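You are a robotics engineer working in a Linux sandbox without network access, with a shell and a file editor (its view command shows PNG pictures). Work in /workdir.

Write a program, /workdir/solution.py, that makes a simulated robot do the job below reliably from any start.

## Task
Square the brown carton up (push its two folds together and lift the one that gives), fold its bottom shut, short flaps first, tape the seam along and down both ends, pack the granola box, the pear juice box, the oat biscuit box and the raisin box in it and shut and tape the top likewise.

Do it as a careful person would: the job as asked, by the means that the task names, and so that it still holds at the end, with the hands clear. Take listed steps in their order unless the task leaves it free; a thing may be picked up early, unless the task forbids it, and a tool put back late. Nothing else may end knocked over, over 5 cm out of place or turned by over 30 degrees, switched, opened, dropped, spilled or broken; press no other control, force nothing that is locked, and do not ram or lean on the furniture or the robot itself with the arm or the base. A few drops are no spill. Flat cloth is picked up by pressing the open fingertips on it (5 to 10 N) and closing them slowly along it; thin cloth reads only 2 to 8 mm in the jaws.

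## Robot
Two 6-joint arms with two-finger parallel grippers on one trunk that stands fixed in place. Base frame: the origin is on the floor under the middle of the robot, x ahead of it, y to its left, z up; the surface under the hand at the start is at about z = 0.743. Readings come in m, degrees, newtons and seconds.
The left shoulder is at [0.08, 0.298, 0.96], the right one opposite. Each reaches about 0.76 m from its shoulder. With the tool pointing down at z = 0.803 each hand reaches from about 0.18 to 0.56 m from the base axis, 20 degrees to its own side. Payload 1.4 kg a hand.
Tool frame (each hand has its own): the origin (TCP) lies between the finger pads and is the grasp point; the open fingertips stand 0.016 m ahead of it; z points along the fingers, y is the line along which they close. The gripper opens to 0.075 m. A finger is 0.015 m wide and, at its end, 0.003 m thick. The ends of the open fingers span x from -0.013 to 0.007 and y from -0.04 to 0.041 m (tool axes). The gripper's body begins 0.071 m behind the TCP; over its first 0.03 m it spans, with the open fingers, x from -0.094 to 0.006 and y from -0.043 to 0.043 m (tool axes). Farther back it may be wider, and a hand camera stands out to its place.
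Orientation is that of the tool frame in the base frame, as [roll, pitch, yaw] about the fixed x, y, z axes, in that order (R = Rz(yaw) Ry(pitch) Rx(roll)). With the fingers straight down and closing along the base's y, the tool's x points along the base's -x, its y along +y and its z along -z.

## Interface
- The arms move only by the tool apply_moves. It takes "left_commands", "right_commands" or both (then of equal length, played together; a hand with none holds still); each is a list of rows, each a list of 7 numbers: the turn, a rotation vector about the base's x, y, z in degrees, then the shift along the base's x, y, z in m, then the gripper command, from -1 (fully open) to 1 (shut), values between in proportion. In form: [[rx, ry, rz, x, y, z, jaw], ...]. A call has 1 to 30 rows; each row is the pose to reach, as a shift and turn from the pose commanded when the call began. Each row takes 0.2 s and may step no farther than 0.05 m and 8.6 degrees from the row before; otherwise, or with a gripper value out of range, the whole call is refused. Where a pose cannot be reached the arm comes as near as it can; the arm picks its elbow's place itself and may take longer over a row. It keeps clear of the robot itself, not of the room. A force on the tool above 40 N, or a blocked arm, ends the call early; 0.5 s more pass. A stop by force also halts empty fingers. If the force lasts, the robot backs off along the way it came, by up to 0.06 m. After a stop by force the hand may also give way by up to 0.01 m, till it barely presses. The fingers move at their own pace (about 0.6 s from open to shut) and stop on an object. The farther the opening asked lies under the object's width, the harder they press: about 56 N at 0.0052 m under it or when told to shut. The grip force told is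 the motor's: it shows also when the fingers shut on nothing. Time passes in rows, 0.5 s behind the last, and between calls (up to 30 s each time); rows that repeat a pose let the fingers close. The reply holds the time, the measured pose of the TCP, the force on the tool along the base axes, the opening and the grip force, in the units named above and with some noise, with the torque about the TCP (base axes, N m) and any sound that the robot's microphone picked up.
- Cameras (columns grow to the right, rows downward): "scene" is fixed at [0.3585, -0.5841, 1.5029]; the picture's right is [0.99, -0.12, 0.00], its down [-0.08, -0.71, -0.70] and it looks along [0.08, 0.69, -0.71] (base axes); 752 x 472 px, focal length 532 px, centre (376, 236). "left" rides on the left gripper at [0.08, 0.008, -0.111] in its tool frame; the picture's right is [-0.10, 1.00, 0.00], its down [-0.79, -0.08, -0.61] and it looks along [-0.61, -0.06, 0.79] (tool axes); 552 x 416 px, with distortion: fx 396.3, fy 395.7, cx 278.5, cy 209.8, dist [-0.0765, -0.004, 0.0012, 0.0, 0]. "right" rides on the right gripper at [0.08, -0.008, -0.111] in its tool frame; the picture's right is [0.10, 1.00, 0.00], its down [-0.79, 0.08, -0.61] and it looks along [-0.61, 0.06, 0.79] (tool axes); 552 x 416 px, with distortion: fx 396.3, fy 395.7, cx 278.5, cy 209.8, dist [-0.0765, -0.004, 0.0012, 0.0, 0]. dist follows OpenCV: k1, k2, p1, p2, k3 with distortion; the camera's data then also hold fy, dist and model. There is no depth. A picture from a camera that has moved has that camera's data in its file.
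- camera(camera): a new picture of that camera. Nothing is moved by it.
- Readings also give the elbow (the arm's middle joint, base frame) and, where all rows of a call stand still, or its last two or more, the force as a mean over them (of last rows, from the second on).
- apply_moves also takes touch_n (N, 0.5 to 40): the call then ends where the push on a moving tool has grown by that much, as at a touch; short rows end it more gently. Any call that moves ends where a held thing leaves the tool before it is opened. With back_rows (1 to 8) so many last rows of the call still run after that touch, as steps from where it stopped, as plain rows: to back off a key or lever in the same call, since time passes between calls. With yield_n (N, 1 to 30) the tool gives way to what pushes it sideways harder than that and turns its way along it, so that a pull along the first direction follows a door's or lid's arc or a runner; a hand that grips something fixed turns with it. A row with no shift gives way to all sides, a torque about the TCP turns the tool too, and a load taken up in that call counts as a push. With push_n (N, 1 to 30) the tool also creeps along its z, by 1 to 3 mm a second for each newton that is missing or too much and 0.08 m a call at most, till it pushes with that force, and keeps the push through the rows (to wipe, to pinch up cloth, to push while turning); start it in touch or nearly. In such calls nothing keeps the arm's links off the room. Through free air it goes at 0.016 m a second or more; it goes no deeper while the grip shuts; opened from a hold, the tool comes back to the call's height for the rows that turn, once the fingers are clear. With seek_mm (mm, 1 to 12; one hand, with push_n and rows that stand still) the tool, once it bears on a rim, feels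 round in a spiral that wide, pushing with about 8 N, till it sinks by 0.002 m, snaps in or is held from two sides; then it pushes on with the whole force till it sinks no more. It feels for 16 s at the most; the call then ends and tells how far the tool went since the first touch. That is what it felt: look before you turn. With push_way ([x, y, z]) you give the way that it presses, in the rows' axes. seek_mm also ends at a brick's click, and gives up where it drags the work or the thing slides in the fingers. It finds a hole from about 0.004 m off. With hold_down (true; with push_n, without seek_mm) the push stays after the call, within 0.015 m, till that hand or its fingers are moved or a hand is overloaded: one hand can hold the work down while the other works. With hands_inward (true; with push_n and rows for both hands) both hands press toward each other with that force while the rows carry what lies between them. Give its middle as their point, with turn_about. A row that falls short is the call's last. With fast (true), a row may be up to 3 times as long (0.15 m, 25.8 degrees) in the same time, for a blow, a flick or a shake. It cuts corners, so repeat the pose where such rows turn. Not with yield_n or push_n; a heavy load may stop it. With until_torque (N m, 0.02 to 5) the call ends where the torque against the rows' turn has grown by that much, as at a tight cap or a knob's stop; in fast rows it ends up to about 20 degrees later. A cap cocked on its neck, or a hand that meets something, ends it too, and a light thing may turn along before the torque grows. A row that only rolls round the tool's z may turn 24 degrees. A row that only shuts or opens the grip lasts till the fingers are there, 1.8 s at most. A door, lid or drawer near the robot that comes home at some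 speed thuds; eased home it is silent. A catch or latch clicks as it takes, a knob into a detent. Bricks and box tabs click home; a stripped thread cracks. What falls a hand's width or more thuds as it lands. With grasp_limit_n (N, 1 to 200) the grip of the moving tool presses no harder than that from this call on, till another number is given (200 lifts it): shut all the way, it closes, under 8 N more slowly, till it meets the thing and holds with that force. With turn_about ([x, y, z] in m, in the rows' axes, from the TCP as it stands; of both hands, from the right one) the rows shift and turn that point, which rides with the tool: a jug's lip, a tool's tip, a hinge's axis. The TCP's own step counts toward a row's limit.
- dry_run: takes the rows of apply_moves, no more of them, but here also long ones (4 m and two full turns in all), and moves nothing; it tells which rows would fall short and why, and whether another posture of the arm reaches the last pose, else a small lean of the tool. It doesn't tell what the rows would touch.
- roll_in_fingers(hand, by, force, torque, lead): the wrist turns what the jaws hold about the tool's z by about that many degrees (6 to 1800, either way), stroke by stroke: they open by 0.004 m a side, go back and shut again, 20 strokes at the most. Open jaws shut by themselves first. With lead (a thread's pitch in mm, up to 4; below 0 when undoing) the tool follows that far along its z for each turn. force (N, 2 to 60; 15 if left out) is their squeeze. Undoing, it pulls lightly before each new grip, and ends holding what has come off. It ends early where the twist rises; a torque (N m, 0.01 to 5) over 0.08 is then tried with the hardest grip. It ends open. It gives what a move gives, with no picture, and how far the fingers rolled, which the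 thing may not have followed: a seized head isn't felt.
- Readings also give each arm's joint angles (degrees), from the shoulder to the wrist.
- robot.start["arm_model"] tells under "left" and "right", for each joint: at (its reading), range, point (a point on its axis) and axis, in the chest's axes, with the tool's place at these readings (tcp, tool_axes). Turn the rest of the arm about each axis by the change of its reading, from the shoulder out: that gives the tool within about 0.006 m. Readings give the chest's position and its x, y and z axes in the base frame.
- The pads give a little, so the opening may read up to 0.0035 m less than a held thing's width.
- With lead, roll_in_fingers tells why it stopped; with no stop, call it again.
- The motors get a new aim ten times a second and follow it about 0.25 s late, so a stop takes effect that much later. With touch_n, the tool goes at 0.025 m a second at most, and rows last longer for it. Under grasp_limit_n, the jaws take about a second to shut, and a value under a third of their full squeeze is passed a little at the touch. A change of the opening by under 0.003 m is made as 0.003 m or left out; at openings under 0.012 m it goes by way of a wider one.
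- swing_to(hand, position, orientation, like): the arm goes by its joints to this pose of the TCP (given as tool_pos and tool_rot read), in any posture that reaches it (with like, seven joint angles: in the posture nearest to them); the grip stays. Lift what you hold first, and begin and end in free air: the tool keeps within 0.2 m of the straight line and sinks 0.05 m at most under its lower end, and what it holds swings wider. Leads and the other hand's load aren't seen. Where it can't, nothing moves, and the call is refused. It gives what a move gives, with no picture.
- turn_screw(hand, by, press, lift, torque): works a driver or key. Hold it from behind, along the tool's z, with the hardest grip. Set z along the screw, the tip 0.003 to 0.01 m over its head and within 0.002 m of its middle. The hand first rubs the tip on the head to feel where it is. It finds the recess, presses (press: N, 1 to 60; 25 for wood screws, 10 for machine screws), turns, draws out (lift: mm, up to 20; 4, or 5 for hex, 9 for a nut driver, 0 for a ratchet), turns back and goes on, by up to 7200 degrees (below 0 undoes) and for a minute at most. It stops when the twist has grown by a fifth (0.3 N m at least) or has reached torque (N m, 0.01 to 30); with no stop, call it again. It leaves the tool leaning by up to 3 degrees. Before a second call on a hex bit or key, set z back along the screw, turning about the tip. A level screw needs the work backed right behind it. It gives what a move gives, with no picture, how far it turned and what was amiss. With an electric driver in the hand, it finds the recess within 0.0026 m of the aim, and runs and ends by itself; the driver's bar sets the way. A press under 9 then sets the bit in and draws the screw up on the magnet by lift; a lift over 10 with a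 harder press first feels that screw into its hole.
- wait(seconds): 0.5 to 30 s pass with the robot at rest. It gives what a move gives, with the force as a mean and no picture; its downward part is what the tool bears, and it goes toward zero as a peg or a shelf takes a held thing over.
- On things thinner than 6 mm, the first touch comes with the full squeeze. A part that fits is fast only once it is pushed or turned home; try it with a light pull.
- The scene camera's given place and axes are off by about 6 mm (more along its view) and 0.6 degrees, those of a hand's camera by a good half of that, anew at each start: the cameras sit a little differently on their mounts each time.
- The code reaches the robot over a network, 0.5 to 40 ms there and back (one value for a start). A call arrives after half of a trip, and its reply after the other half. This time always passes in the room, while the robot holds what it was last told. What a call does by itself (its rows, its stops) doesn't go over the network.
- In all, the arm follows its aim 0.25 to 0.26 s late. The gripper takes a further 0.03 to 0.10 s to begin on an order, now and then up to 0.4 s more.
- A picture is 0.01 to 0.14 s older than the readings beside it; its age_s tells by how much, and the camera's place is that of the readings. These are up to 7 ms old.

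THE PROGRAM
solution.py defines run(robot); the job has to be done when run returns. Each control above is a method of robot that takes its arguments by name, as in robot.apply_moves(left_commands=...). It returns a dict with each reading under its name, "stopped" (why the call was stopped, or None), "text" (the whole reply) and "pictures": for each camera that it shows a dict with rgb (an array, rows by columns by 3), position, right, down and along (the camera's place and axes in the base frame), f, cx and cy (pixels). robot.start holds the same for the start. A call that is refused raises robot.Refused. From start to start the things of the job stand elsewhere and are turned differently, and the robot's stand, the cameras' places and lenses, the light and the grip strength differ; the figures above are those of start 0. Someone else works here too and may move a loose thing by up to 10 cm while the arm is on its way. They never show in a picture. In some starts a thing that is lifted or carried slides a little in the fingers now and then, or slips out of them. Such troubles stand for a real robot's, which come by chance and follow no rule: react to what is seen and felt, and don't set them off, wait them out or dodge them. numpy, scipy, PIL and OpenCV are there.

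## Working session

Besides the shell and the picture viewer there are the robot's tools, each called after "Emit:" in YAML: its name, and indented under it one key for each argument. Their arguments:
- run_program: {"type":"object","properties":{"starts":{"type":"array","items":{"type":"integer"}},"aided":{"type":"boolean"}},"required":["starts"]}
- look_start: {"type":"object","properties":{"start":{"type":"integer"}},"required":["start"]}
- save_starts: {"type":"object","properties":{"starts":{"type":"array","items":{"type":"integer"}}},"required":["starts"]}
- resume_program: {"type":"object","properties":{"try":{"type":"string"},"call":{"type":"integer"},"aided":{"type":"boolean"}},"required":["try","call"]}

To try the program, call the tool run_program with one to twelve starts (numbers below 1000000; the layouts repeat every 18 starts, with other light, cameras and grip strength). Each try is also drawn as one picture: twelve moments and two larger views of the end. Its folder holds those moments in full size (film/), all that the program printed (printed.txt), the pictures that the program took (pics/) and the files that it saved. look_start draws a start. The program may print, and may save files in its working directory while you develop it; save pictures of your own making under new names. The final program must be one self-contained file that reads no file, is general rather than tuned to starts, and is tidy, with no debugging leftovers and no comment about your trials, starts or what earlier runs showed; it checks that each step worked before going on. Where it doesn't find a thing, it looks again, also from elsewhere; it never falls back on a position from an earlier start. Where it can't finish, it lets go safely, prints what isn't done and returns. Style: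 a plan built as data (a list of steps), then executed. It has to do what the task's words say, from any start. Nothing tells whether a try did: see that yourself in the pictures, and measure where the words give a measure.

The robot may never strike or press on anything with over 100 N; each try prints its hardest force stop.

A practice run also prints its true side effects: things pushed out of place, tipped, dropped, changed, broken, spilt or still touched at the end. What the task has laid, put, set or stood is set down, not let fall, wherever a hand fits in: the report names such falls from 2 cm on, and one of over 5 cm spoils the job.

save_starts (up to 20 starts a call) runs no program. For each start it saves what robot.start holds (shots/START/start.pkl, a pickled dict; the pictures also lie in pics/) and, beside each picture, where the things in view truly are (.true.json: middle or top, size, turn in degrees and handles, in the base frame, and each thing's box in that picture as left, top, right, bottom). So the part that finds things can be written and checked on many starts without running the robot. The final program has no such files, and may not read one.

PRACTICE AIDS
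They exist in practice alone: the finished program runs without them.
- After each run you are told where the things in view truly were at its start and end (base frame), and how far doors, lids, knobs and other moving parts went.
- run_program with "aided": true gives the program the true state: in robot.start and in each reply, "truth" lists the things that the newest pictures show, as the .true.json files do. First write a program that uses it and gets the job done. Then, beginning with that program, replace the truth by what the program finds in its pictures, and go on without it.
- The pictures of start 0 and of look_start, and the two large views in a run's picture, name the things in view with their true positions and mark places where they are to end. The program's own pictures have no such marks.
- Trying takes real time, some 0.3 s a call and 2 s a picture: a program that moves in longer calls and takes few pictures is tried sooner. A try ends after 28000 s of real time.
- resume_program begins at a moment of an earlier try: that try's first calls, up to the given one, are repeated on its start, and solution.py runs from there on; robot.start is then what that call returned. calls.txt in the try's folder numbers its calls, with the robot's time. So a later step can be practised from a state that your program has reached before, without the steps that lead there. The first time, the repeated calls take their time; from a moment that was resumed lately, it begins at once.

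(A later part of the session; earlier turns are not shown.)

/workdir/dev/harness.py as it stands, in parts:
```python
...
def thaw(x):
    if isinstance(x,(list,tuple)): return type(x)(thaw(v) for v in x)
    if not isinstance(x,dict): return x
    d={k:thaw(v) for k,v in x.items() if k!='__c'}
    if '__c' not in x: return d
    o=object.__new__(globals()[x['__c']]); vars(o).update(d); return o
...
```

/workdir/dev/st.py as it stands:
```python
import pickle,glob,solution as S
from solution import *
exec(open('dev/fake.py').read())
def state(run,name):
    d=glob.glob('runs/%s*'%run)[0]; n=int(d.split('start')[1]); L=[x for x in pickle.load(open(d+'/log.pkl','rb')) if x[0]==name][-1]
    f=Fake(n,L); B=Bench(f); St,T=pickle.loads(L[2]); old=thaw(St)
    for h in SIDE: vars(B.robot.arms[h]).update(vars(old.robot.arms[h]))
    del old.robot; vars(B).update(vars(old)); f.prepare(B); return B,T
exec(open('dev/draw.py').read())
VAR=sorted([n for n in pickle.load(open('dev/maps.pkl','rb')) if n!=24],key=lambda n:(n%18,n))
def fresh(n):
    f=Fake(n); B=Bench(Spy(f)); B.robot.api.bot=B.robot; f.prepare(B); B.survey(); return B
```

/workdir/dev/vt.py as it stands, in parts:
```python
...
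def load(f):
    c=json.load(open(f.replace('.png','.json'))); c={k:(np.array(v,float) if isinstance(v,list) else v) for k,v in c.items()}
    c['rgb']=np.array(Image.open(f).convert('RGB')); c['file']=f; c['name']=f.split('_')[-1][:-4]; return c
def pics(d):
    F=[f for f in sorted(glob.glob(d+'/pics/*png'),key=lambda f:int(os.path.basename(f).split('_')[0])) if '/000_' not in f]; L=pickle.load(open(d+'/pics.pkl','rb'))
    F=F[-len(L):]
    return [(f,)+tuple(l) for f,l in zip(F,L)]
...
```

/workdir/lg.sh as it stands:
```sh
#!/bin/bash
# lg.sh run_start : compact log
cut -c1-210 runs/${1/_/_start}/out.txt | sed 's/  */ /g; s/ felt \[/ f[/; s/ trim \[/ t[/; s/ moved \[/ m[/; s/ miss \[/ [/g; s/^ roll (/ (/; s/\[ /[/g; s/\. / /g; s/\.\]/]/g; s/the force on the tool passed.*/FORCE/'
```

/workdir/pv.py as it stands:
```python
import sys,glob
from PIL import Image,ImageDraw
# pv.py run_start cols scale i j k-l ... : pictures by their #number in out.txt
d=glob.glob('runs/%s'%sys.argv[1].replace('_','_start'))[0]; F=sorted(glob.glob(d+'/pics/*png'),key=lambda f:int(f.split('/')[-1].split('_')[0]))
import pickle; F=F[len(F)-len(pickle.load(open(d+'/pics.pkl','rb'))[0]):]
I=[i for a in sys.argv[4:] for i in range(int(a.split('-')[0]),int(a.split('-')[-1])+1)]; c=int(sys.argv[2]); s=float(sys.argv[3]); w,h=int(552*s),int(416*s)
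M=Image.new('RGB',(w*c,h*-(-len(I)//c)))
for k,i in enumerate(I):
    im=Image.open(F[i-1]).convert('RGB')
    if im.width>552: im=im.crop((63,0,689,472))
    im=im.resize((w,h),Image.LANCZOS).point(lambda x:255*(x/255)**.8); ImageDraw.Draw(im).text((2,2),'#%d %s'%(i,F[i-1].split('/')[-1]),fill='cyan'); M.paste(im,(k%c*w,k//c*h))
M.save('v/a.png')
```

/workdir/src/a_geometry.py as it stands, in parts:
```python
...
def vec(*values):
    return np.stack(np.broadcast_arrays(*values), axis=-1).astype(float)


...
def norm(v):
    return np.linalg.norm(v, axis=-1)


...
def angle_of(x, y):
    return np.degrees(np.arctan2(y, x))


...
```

View /workdir/v/a.png

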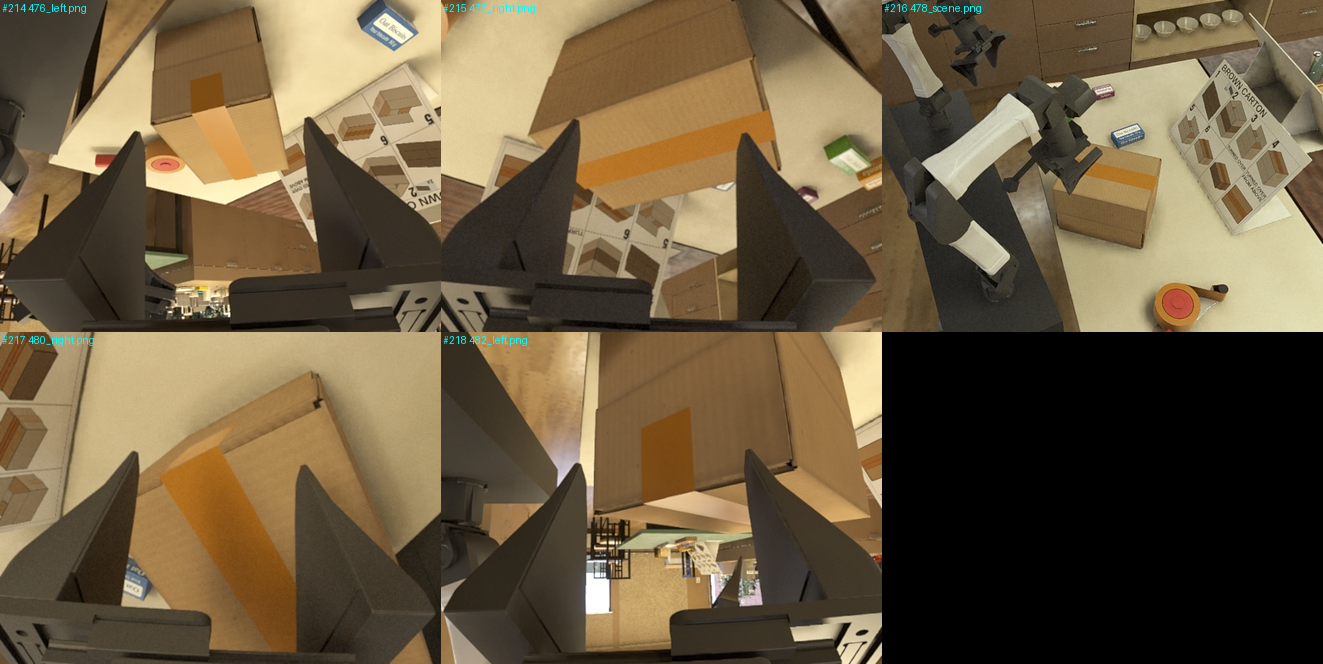

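```bash
cd /workdir && cat > /tmp/g1.py <<'E'
exec(open('dev/st.py').read())
import sys
for run in ('082_start0','082_start1','081_start17'):
  P,_=pickle.load(open('runs/%s/pics.pkl'%run,'rb')); o=[]; last=None
  for i,p in enumerate(P):
    g=p[2].get('red tape gun')
    if not g or g.get('tilt',0)<45 or p[1]==last: continue
    last=p[1]; c=thaw(p[3]['carton']); C=(vec(*g['centre'])-c.centre)@c.R; H=(vec(*g['handles'][0])-c.centre)@c.R
    d=C-H; pivot=np.degrees(np.arcsin(d[0]/norm(d))); lean=angle_of(-d[2],d[1])+11.2
    o.append('%d/%.0f/%d/%.0f'%(lean,pivot,g['tilt'],1000*(C[0]+d[0]*1.36)))
  print(run,'lean/pivot/tilt/rollerx',*o[:46])
E
python3 /tmp/g1.py
```

```text
082_start0 lean/pivot/tilt/rollerx 5/3/93/3 31/3/93/-2 33/3/92/-3 32/3/93/-1 31/4/93/2 25/5/94/1 28/3/92/-1 29/3/93/1 28/4/93/2 25/5/94/2 13/5/95/3 0/4/94/3 -1/4/95/3 -1/4/95/5 -10/4/95/9 -27/5/95/10 -40/3/89/2 -41/5/93/19 5/3/93/5 33/3/93/-7 32/4/93/-4 32/3/93/-5 32/3/93/-5 29/4/93/-4 28/4/93/-4 24/3/93/-5 26/3/93/-4 26/2/92/-9 5/6/96/19 33/8/97/-2 32/8/97/-3 31/7/97/-5 31/7/97/-5 28/8/97/-2 27/8/97/-2 24/8/97/-5 25/7/97/-4 26/7/96/-5 12/8/97/0 -1/7/97/-3 -1/7/98/1 -1/8/98/3 -10/8/98/5 -26/9/97/8 -42/8/95/4 -46/8/95/10
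082_start1 lean/pivot/tilt/rollerx 7/-0/90/-7 34/1/91/12 35/0/90/10 34/0/90/9 35/0/90/13 32/1/91/13 32/0/91/11 29/0/90/10 19/-0/90/11 2/0/90/12 0/-0/90/9 0/-1/90/7 -9/-0/90/5 -28/-0/89/5 -44/0/89/10 -49/2/88/15 -53/1/88/12 -53/1/88/14 -53/1/88/11 -53/0/89/12 -53/0/89/13 -53/0/88/11 -53/-0/87/11 8/-0/90/-6 34/1/92/12 34/1/91/12 35/1/91/13 38/-0/91/13 35/1/91/17 36/0/91/13 32/0/91/11 30/0/91/12 29/1/91/11 18/1/91/13 2/0/90/10 1/-0/90/7 1/-0/90/7 -9/0/90/8 -28/1/89/9 -43/1/89/10 -49/2/88/14 -53/2/88/14 -53/2/88/16 -54/1/88/11 -53/1/89/14 -54/1/89/16
081_start17 lean/pivot/tilt/rollerx 8/-3/87/-14 36/-2/89/2 35/-1/89/6 35/-1/89/5 36/-1/89/8 33/-2/89/5 33/-2/89/5 31/-2/89/4 19/-2/89/5 2/-2/88/2 1/-1/88/2 1/-2/88/-2 -8/-3/87/-3 -27/-2/87/-2 -41/-3/86/-4 -47/-1/85/3 -47/-1/85/7 -47/-1/85/5 -51/-2/85/1 -51/-1/86/4 -53/-2/85/-0 -52/-2/86/3 -52/-1/86/8 -52/-2/85/4 -52/-2/84/3
```

```bash
cd /workdir && g(){ ./lg.sh 082_$1 | awk '/mark shorts/,/mark longs/' | sed 's/ peek//; s/ t=[0-9]* | err//; s/ wall / w/; s/ F / F/g; s/ at / /g' | awk '/^#/{printf "%s",$0;next}{print}' | cut -c1-190; }; g 2; echo; g 1 | sed -n 1,32p
```

```text
== mark shorts 224.8 cpu 16
 > choose_station (0.39 -0.05 5) -> (0.42 -0.15 48) spare 0.021
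 > plan_shift (0.39 -0.05 5) -> (0.42 -0.15 33)
 lag [-2 -3 -0] [0 -4 0]
 see#53 t=246 [0.42 -0.146] yaw 28 skew -0 n28 f-2 l84 r84 sup 0.64/147 | err [-0 -3 -2] 0 w89.4 fb=27 lb=86 rb=83
 > plan_shift (0.42 -0.15 28) -> (0.42 -0.15 41)
 lag [0 -4 0] [-1 -1 0]
 see#56 t=262 [0.422 -0.145] yaw 39 skew -1 n27 f-1 l83 r84 sup 0.64/145 | err [1 -4 -2] 1 w89.4 fb=26 lb=86 rb=83
 > plan_shift (0.42 -0.14 39) -> (0.42 -0.15 48)
 lag [5 1 -0] [1 4 -0]
 lag [-0 -0 -0] [-0 -1 -0]
 see#59 t=280 [0.425 -0.153] yaw 51 skew -1 n25 f0 l84 r84 sup 0.59/164 | err [2 -6 -2] 1 w89.4 fb=26 lb=86 rb=83
#61 [1 -6 -2] 1 w89.3 fb=30 lb=86 rb=84 [39.4 4 64.7] l [79 -5 -4] [-7 1 -2] F[-2.7 0.1 -0.7] | r [-52 -3 57] [1 -0 2] F[7 -0 -7.4]
#63 [1 -6 -2] 1 w89.3 fb=42 lb=87 rb=86 [51.1 4 63.5] l [79 -5 -5] [-7 1 -2] F[-1.8 -0.2 -0.6] | r [-43 -4 43] [6 -1 3] F[3.4 -0.1 -6.2]
#65 [1 -6 -2] 1 w89.3 fb=52 lb=88 rb=87 [60.6 4 61.9] l [80 -6 -5] [-6 1 -3] F[-1.1 -0.5 -0.5] | r [-35 -5 34] [6 -2 6] F[4 0 -8.4]
#67 [2 -5 -2] 1 w89.2 fb=90 ft=6 lb=90 rb=90 [] l [102 -6 72] [1 1 0] F[0.8 1.4 0.9] | r [-28 -4 -6] [-3 -2 -8] F[1.3 0.3 -10.9]
#69 [1 -6 -2] 1 w89.2 bb=7 bt=3 fb=90 ft=5 lb=90 rb=90 [10.6 4 71.2] l [72 -5 64] [-2 2 -2] F[-5 -1.1 -2 ] | r [-27 -5 -6] [0 -2 -8] F[4.3 0 -9.5]
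#71 [1 -6 -2] 1 w89.2 bb=8 bt=3 fb=90 ft=5 lb=90 rb=90 [13.6 5.3 77 ] l [70 -8 59] [9 -1 -7] F[-6.3 -1.6 -2.7] | r [-27 -5 -6] [-0 -2 -8] F[3.6 0.1 -9.3]
#73 [2 -6 -2] 1 w89.2 bb=10 bt=2 fb=90 ft=5 lb=90 rb=90 [16.6 6.5 80 ] l [66 -9 62] [11 -2 -8] F[-7.5 -1.4 -3.2] | r [-27 -5 -5] [-0 -2 -8] F[4.8 0 -9.3]
#75 [5 -2 -2] 1 w89.2 bb=12 fb=90 ft=8 lb=90 rb=90 [22.5 7 80 ] l [64 -9 60] [11 -2 -11] F[-8.5 -1.8 -3.6] | r [-22 -5 -5] [-0 -2 -7] F[5.7 0 -9.4]
#77 [5 -2 -2] 1 w89.2 bb=12 fb=90 ft=8 lb=90 rb=90 [27.6 7.7 80 ] l [64 -8 47] [18 -1 -19] F[-9.5 -1.8 -4 ] | r [-22 -5 -5] [-1 -2 -8] F[6 -0 -9.5]
#79 [5 -2 -2] 1 w89.2 bb=12 fb=90 ft=9 lb=90 rb=90 [28.7 9.5 80 ] l [63 -9 47] [24 -2 -15] F[-11.1 -2.7 -6.1] | r [-22 -5 -6] [-1 -2 -8] F[6.2 -0 -9.4]
#81 [5 -1 -2] 1 w89.2 bb=12 fb=90 ft=9 lb=90 rb=90 [30.6 11 80 ] l [62 -10 46] [24 -3 -15] F[-12.3 -2.9 -7 ] | r [-21 -5 -5] [-0 -2 -7] F[7.4 -0.1 -9.5]
#83 [5 -1 -2] 1 w89.2 bb=12 fb=90 ft=9 lb=90 rb=90 [32.9 11 80 ] l [62 -10 42] [26 -3 -17] F[-13.3 -3 -7.8] | r [-21 -5 -5] [-0 -2 -7] F[8.2 -0.1 -9.6]
#85 [5 -1 -2] 1 w89.2 bb=9 fb=90 ft=9 lb=90 rb=90 [36.5 11 80 ] l [65 -10 33] [30 -3 -24] F[-13.4 -2.3 -7.4] | r [-21 -5 -5] [-0 -2 -7] F[7.9 -0 -9.6]
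#87 [6 -1 -1] 1 w89.2 bb=5 fb=90 ft=9 lb=90 rb=90 [42 11 80] l [67 -10 25] [36 -3 -28] F[-13.7 -2.6 -7.6] | r [-21 -5 -5] [-1 -2 -7] F[7.4 -0.1 -9.4]
#89 [6 -1 -1] 1 w89.2 fb=90 ft=9 lb=90 rb=90 [69.2 6.2 80 ] l [67 -7 7] [42 0 -40] F[-13.4 -2.3 -6.4] | r [-22 -5 -5] [-1 -2 -7] F[6.7 -0 -9.6]
#92 [13 7 -1] 1 w89.2 bt=-2 fb=90 ft=13 lb=90 rb=90 [] l [71 10 -71] [37 18 -74] F[-6.2 -1.6 -2.6] | r [-23 -4 -6] [-10 -0 -9] F[-0.7 1 -5.5]
 see#95 t=322 [0.379 -0.182] yaw 52 skew -2 n50 f2 l86 r88 sup 0.62/140 | err [0 -4 -2] 1 w89.1 fb=51 lb=88 rb=87
== mark longs 322.4 cpu 22

== mark shorts 208.7 cpu 13
 > choose_station (0.37 -0.03 5) -> (0.42 -0.15 48) spare 0.018
 > plan_shift (0.37 -0.03 5) -> (0.42 -0.15 33)
 lag [-1 -5 -0] [-3 -3 0]
 lag [-1 -1 -0] [0 2 0]
 see#48 t=231 [0.419 -0.148] yaw 29 skew 1 n26 f-0 l80 r87 sup 0.61/137 | err [-5 1 -1] 1 w91.1 fb=24 lb=81 rb=86
 > plan_shift (0.42 -0.15 29) -> (0.42 -0.15 41)
 lag [-2 -3 0] [-1 -0 0]
 see#51 t=247 [0.421 -0.145] yaw 39 skew 1 n25 f-0 l79 r87 sup 0.65/146 | err [-4 -1 -1] 0 w91.0 fb=23 lb=81 rb=86
 > plan_shift (0.42 -0.15 39) -> (0.42 -0.15 48)
 lag [2 -0 0] [2 2 0]
 see#54 t=262 [0.419 -0.151] yaw 48 skew 1 n23 f0 l79 r87 sup 0.61/163 | err [-2 -1 -1] 0 w91.0 fb=23 lb=81 rb=86
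#56 [-6 -5 -1] 0 w91.1 bt=2 fb=26 lb=82 rb=87 [32 4.3 66.7] l [81 3 -4] [-2 0 -3] F[-3.7 0.1 -0.5] | r [-59 -1 62] [-1 -1 4] F[9.7 -0.3 -10 ]
#58 [-8 -7 -1] 1 w91.8 fb=34 lb=83 rb=88 [37.3 4.9 64.1] l [81 3 -5] [1 -0 -5] F[-3.5 0 -0.2] | r [-53 -2 59] [3 -2 9] F[8.9 -0.5 -10.4]
#60 [-6 -5 -1] 1 w92.2 fb=45 lb=84 rb=89 [48.2 4.2 60.8] l [81 3 -6] [-1 0 -5] F[-3.1 0.4 0.4] | r [-42 -3 50] [5 -2 7] F[6.9 -0.4 -9.6]
#62 [-6 -5 -1] 1 w92.2 fb=53 lb=86 rb=89 [55.4 4.4 57.6] l [82 3 -6] [-1 0 -5] F[-2 0.2 0.3] | r [-36 -3 42] [9 -2 11] F[5.7 -0.5 -10.5]
#64 [-6 -5 -1] 1 w92.1 fb=60 lb=87 rb=89 [61.1 5 54.3] l [82 3 -6] [-0 1 -6] F[-1.7 0.2 0.2] | r [-31 -3 36] [12 -2 13] F[4.1 -0.7 -10 ]
#66 [-1 -1 0] 1 w92.1 fb=90 ft=5 lb=90 rb=90 [] l [101 2 72] [0 -0 -3] F[-0.4 1.1 0.4] | r [-23 -2 3] [2 -1 -1] F[2.9 -0.4 -13.8]
#68 [-2 -2 0] 1 w92.1 bb=9 fb=90 ft=4 lb=90 rb=90 [13.9 4 69.6] l [74 3 68] [-2 1 -1] F[-4.6 -0.3 -1.7] | r [-21 -3 4] [5 -2 -0] F[5.6 -0.4 -11.9]
#70 [-2 -2 0] 1 w92.1 bb=9 fb=90 ft=4 lb=90 rb=90 [17.9 5 77.4] l [72 1 57] [9 -1 -8] F[-5.8 -1.1 -2.4] | r [-21 -3 4] [5 -2 0] F[4.9 -0.4 -12 ]
#72 [-2 -1 0] 1 w92.1 bb=11 fb=90 ft=5 lb=90 rb=90 [20.4 6.4 80 ] l [69 0 60] [14 -3 -10] F[-7.1 -0.9 -3.2] | r [-21 -2 4] [4 -2 0] F[6 -0.4 -12.1]
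#74 [-2 -1 0] 1 w92.1 bb=14 fb=90 ft=5 lb=90 rb=90 [23 7.7 80 ] l [66 -0 60] [16 -3 -10] F[-8.5 -1 -4 ] | r [-21 -3 4] [4 -2 0] F[7 -0.4 -12 ]
#76 [0 1 0] 1 w92.1 bb=16 fb=90 ft=6 lb=90 rb=90 [28 8.5 80 ] l [65 1 54] [16 -2 -15] F[-9.4 -1.4 -4.4] | r [-18 -3 5] [4 -2 0] F[8.2 -0.4 -12.3]
#78 [0 1 0] 1 w92.1 bb=19 fb=90 ft=6 lb=90 rb=90 [31.4 9.6 80 ] l [63 0 51] [20 -2 -13] F[-10.3 -1.7 -6 ] | r [-18 -3 4] [4 -2 0] F[8.3 -0.4 -12.1]
#80 [0 1 0] 1 w92.1 bb=20 fb=90 ft=6 lb=90 rb=90 [34.2 10.9 80 ] l [62 -1 47] [23 -3 -14] F[-11.4 -2.5 -7 ] | r [-18 -3 4] [4 -2 0] F[8.6 -0.4 -11.9]
#82 [1 1 0] 1 w92.1 bb=21 fb=90 ft=7 lb=90 rb=90 [38.4 11 80 ] l [64 -3 38] [28 -5 -20] F[-12.3 -2.2 -7.6] | r [-18 -3 4] [4 -2 0] F[9.1 -0.4 -11.8]
#84 [1 2 0] 1 w92.1 bb=21 fb=90 ft=7 lb=90 rb=90 [39.1 11 80 ] l [64 -2 37] [32 -5 -16] F[-12.7 -2.8 -9.1] | r [-18 -3 4] [3 -2 0] F[8.9 -0.4 -12.1]
#86 [1 2 0] 1 w92.1 bb=21 fb=90 ft=7 lb=90 rb=90 [39.8 11 80 ] l [65 -3 35] [34 -5 -17] F[-12.8 -2.9 -9.3] | r [-18 -3 4] [3 -2 0] F[8.9 -0.4 -12.3]
#88 [1 2 0] 1 w92.1 bb=21 fb=90 ft=7 lb=90 rb=90 [40.4 11 80 ] l [65 -4 34] [35 -6 -17] F[-12.9 -3 -9.3] | r [-18 -3 4] [3 -2 0] F[8.8 -0.4 -12.3]
#90 [1 2 0] 1 w92.1 bb=21 fb=90 ft=7 lb=90 rb=90 [40.9 11 80 ] l [65 -4 33] [35 -6 -18] F[-12.9 -3.1 -9.4] | r [-18 -3 4] [2 -2 0] F[8.8 -0.4 -12.3]
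#92 [1 2 0] 1 w92.1 bb=21 fb=90 ft=7 lb=90 rb=90 [41 11 80] l [65 -4 33] [36 -6 -17] F[-13 -3.4 -9.6] | r [-18 -3 4] [2 -2 0] F[8.8 -0.4 -12.3]
#94 [2 2 0] 1 w92.1 bb=21 fb=90 ft=8 lb=90 rb=90 [41.5 11 80 ] l [65 -5 32] [37 -7 -18] F[-12.9 -2.8 -9.6] | r [-19 -3 4] [2 -2 0] F[8.9 -0.4 -12.5]
```

```bash
cd /workdir && sed -n 30,48p runs/082_start0/calls.txt | cut -c1-200; ls runs/082_start0/film | head -20; for s in 1 2; do ./lg.sh 082_$s | awk '/mark survey/,/mark shorts/' | grep "see#\|choose\|plan_\|mark" | cut -c1-150; done
```

```text
30 40.9 s apply_moves
31 44.1 s apply_moves
32 44.1 s camera
33 44.1 s camera
34 44.1 s camera
35 47.9 s apply_moves
36 48.8 s apply_moves
37 50.9 s apply_moves
38 53.8 s apply_moves
39 54.5 s swing_to
40 55.2 s swing_to
41 57.3 s apply_moves
42 59.4 s apply_moves
43 64.8 s apply_moves
44 64.8 s camera
45 64.8 s camera
46 64.8 s camera
47 68.7 s apply_moves
48 69.6 s apply_moves
00_0s.png
01_525s.png
02_609s.png
03_706s.png
04_732s.png
05_740s.png
06_817s.png
07_824s.png
08_832s.png
09_849s.png
10_852s.png
11_885s.png
== mark survey 18.9 cpu 5
 > choose_station (0.46 -0.19 -34) -> (0.39 -0.16 0) spare 0.015
 > plan_shift (0.46 -0.19 -34) -> (0.39 -0.16 0)
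 see#19 t=72 [0.393 -0.154] yaw -0 skew -88 n0 f0 l0 r0 sup 0.78/102 | err [-7 -3 -1] -0 wall 2.0 
 see#22 t=116 [0.392 -0.011] yaw -1 skew -0 n-1 f-2 l-1 r-1 sup 0.59/142 | err [-8 0 1] -0 wall 90.2 
== mark square 115.8 cpu 7
 > choose_station (0.39 -0.01 -1) -> (0.39 -0.01 -1) spare 0.029
 see#25 t=138 [0.36 -0.007] yaw 5 skew 0 n1 f-0 l0 r1 sup 0.52/155 | err [-4 1 -1] 0 wall 90.3 
== mark stand 138.5 cpu 8
 > choose_station (0.36 -0.01 5) -> (0.36 -0.01 5) spare 0.008
 see#30 t=161 [0.364 -0.015] yaw 6 skew -1 n2 f-0 l23 r1 sup 0.54/152 | err [-4 -0 -1] 0 wall 89.2 lb=23
 see#35 t=183 [0.364 -0.022] yaw 8 skew -0 n-1 f0 l24 r26 sup 0.53/150 | err [-4 1 -1] 0 wall 89.7 lb=23 rb=26
 see#45 t=209 [0.368 -0.028] yaw 5 skew 1 n25 f-0 l82 r87 sup 0.54/145 | err [-3 0 -1] 1 wall 91.1 fb=24 lb=82 rb=86
== mark shorts 208.7 cpu 13
== mark survey 17.2 cpu 5
 > choose_station (0.45 -0.24 -13) -> (0.42 -0.24 0) spare 0.014
 see#19 t=43 [0.451 -0.236] yaw -13 skew -88 n0 f0 l0 r0 sup 0.76/90 | err [0 -1 -3] 1 wall 2.0 
 > choose_station (0.45 -0.24 -13) -> (0.42 -0.24 0) spare 0.014
 > plan_shift (0.45 -0.24 -13) -> (0.42 -0.24 0)
 see#24 t=89 [0.418 -0.23 ] yaw -1 skew -88 n0 f0 l0 r0 sup 0.78/100 | err [-1 -4 -3] 1 wall 2.0 
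 see#27 t=132 [0.414 -0.07 ] yaw -0 skew -1 n-3 f-1 l-1 r-1 sup 0.56/148 | err [-2 -2 -1] 1 wall 89.7 
== mark square 131.8 cpu 11
 > choose_station (0.41 -0.07 -0) -> (0.41 -0.07 -0) spare 0.020
 see#30 t=155 [0.381 -0.065] yaw 7 skew -5 n2 f-1 l3 r-3 sup 0.52/158 | err [-1 -4 -2] -0 wall 84.5 
== mark stand 155.3 cpu 11
 > choose_station (0.38 -0.06 7) -> (0.38 -0.06 7) spare 0.013
 see#35 t=177 [0.388 -0.059] yaw 10 skew -2 n-0 f-1 l24 r-3 sup 0.53/152 | err [0 -4 -2] 1 wall 87.6 lb=24
 see#40 t=199 [0.385 -0.056] yaw 11 skew -2 n0 f0 l25 r25 sup 0.54/140 | err [-1 -1 -2] 1 wall 87.8 lb=24 rb=24
 see#50 t=225 [0.389 -0.051] yaw 5 skew -1 n26 f-0 l84 r84 sup 0.58/159 | err [2 -4 -2] 1 wall 89.3 fb=28 lb=86 rb=84
== mark shorts 224.8 cpu 16
```

```bash
cd /workdir && ./lg.sh 082_3 | cut -c1-170 | head -40; ./lg.sh 082_4 | grep -v "locate\|spot" | head -14| cut -c1-170;  python3 pv.py 082_3 3 0.8 15 16 31-34
```

```text
== mark survey 16.4 cpu 5
gran 2,-6,-1 | pear 3,-6,-1 | oat 1,-9,2 | rais 2,-7,5 | z -5 {'left': array([1 , 5.5, -2 ]), 'right': array([1 , -2.6, 3.7])}
 peek#14 t=16 | err [-1 -9 -8] -1 wall 2.0 
 > choose_station (0.45 -0.38 -10) -> (0.45 -0.38 -10) spare 0.006
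 > pick_up raisin box (0.54 -0.10 274) off 0.000 dip 45
 locate raisin box 7 0.43 13
 spot raisin box gran 2,-6,-1 | pear 3,-6,-1 | oat 1,-9,2 | rais 2,-7,5 | z -5
 locate raisin box 19 0.82 35
 spot raisin box gran 2,-6,-1 | pear 3,-6,-1 | oat 1,-9,2 | rais 3,-8,3 | z -5
square the carton up: the raisin box was not where it had been
 see#33 t=55 [0.448 -0.377] yaw -10 skew -88 n0 f0 l0 r0 sup 0.78/116 | err [-4 -9 -8] -1 wall 2.0 
 > choose_station (0.45 -0.38 -10) -> (0.45 -0.38 -10) spare 0.006
 > pick_up raisin box (0.54 -0.10 272) off 0.000 dip 45
 locate raisin box 7 0.42 13
 spot raisin box gran 2,-6,-1 | pear 3,-6,-1 | oat 1,-9,2 | rais 3,-8,3 | z -5
 locate raisin box 25 0.82 36
 spot raisin box gran 2,-6,-1 | pear 3,-6,-1 | oat 1,-9,2 | rais 3,-7,3 | z -5
square the carton up: the raisin box was not where it had been
 see#52 t=90 [0.448 -0.377] yaw -10 skew -88 n0 f0 l0 r0 sup 0.78/116 | err [-4 -9 -8] -1 wall 2.0 
 > choose_station (0.45 -0.38 -10) -> (0.45 -0.38 -10) spare 0.006
 > pick_up raisin box (0.54 -0.10 272) off 0.000 dip 45
 locate raisin box 7 0.42 13
 spot raisin box gran 2,-6,-1 | pear 3,-6,-1 | oat 1,-9,2 | rais 3,-7,3 | z -5
 locate raisin box 19 0.82 37
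 spot raisin box gran 2,-6,-1 | pear 3,-6,-1 | oat 1,-9,2 | rais 3,-7,1 | z -5
square the carton up: the raisin box was not where it had been
 see#71 t=125 [0.448 -0.376] yaw -10 skew -88 n0 f0 l0 r0 sup 0.78/116 | err [-4 -9 -8] -1 wall 2.0 
 > choose_station (0.45 -0.38 -10) -> (0.45 -0.38 -10) spare 0.006
 > pick_up raisin box (0.54 -0.10 270) off 0.000 dip 45
 locate raisin box 7 0.41 14
 spot raisin box gran 2,-6,-1 | pear 3,-6,-1 | oat 1,-9,2 | rais 3,-7,1 | z -5
 locate raisin box 19 0.82 46
 spot raisin box gran 2,-6,-1 | pear 3,-6,-1 | oat 1,-9,2 | rais 4,-4,3 | tape 2,-7,1 | z -5
square the carton up: the raisin box was not where it had been
 see#90 t=160 [0.448 -0.377] yaw -10 skew -88 n0 f0 l0 r0 sup 0.78/116 | err [-4 -9 -8] -1 wall 2.0 
 > choose_station (0.45 -0.38 -10) -> (0.45 -0.38 -10) spare 0.006
 > pick_up raisin box (0.54 -0.10 272) off 0.000 dip 45
 locate raisin box 7 0.76 15
 spot raisin box gran 2,-6,-1 | pear 3,-6,-1 | oat 1,-9,2 | rais 19,-7,-0 | tape 2,-7,1 | z -5
 > put_down (0.40 0.17 -20)
== mark survey 16.2 cpu 5
gran 2,-8,0 | pear 4,-8,0 | oat 5,-9,1 | rais 5,-10,-4 | z 2 {'left': array([1.1, 1.7, 2.2]), 'right': array([0.3, 0.1, 1.3])}
 peek#14 t=16 | err [-0 -9 -2] -1 wall 2.0 
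 > choose_station (0.52 -0.37 10) -> (0.45 -0.20 0) spare 0.016
 > pick_up granola box (0.44 -0.02 293) off 0.000 dip 80
 > put_down (0.47 0.22 -10)
 > pick_up pear juice box (0.53 0.09 49) off 0.000 dip 65
 > put_down (0.62 0.20 -10)
square the carton up: there is no place for the oat biscuit box
 see#21 t=78 [0.52 -0.377] yaw 10 skew -88 n0 f0 l0 r0 sup 0.81/110 | err [-0 -11 -0] -1 wall 2.0 
 > choose_station (0.52 -0.38 10) -> (0.45 -0.20 0) spare 0.016
square the carton up: there is no place for the oat biscuit box
 see#24 t=87 [0.521 -0.377] yaw 10 skew -88 n0 f0 l0 r0 sup 0.81/111 | err [0 -12 -0] -1 wall 2.0 
 > choose_station (0.52 -0.38 10) -> (0.45 -0.20 0) spare 0.016
```

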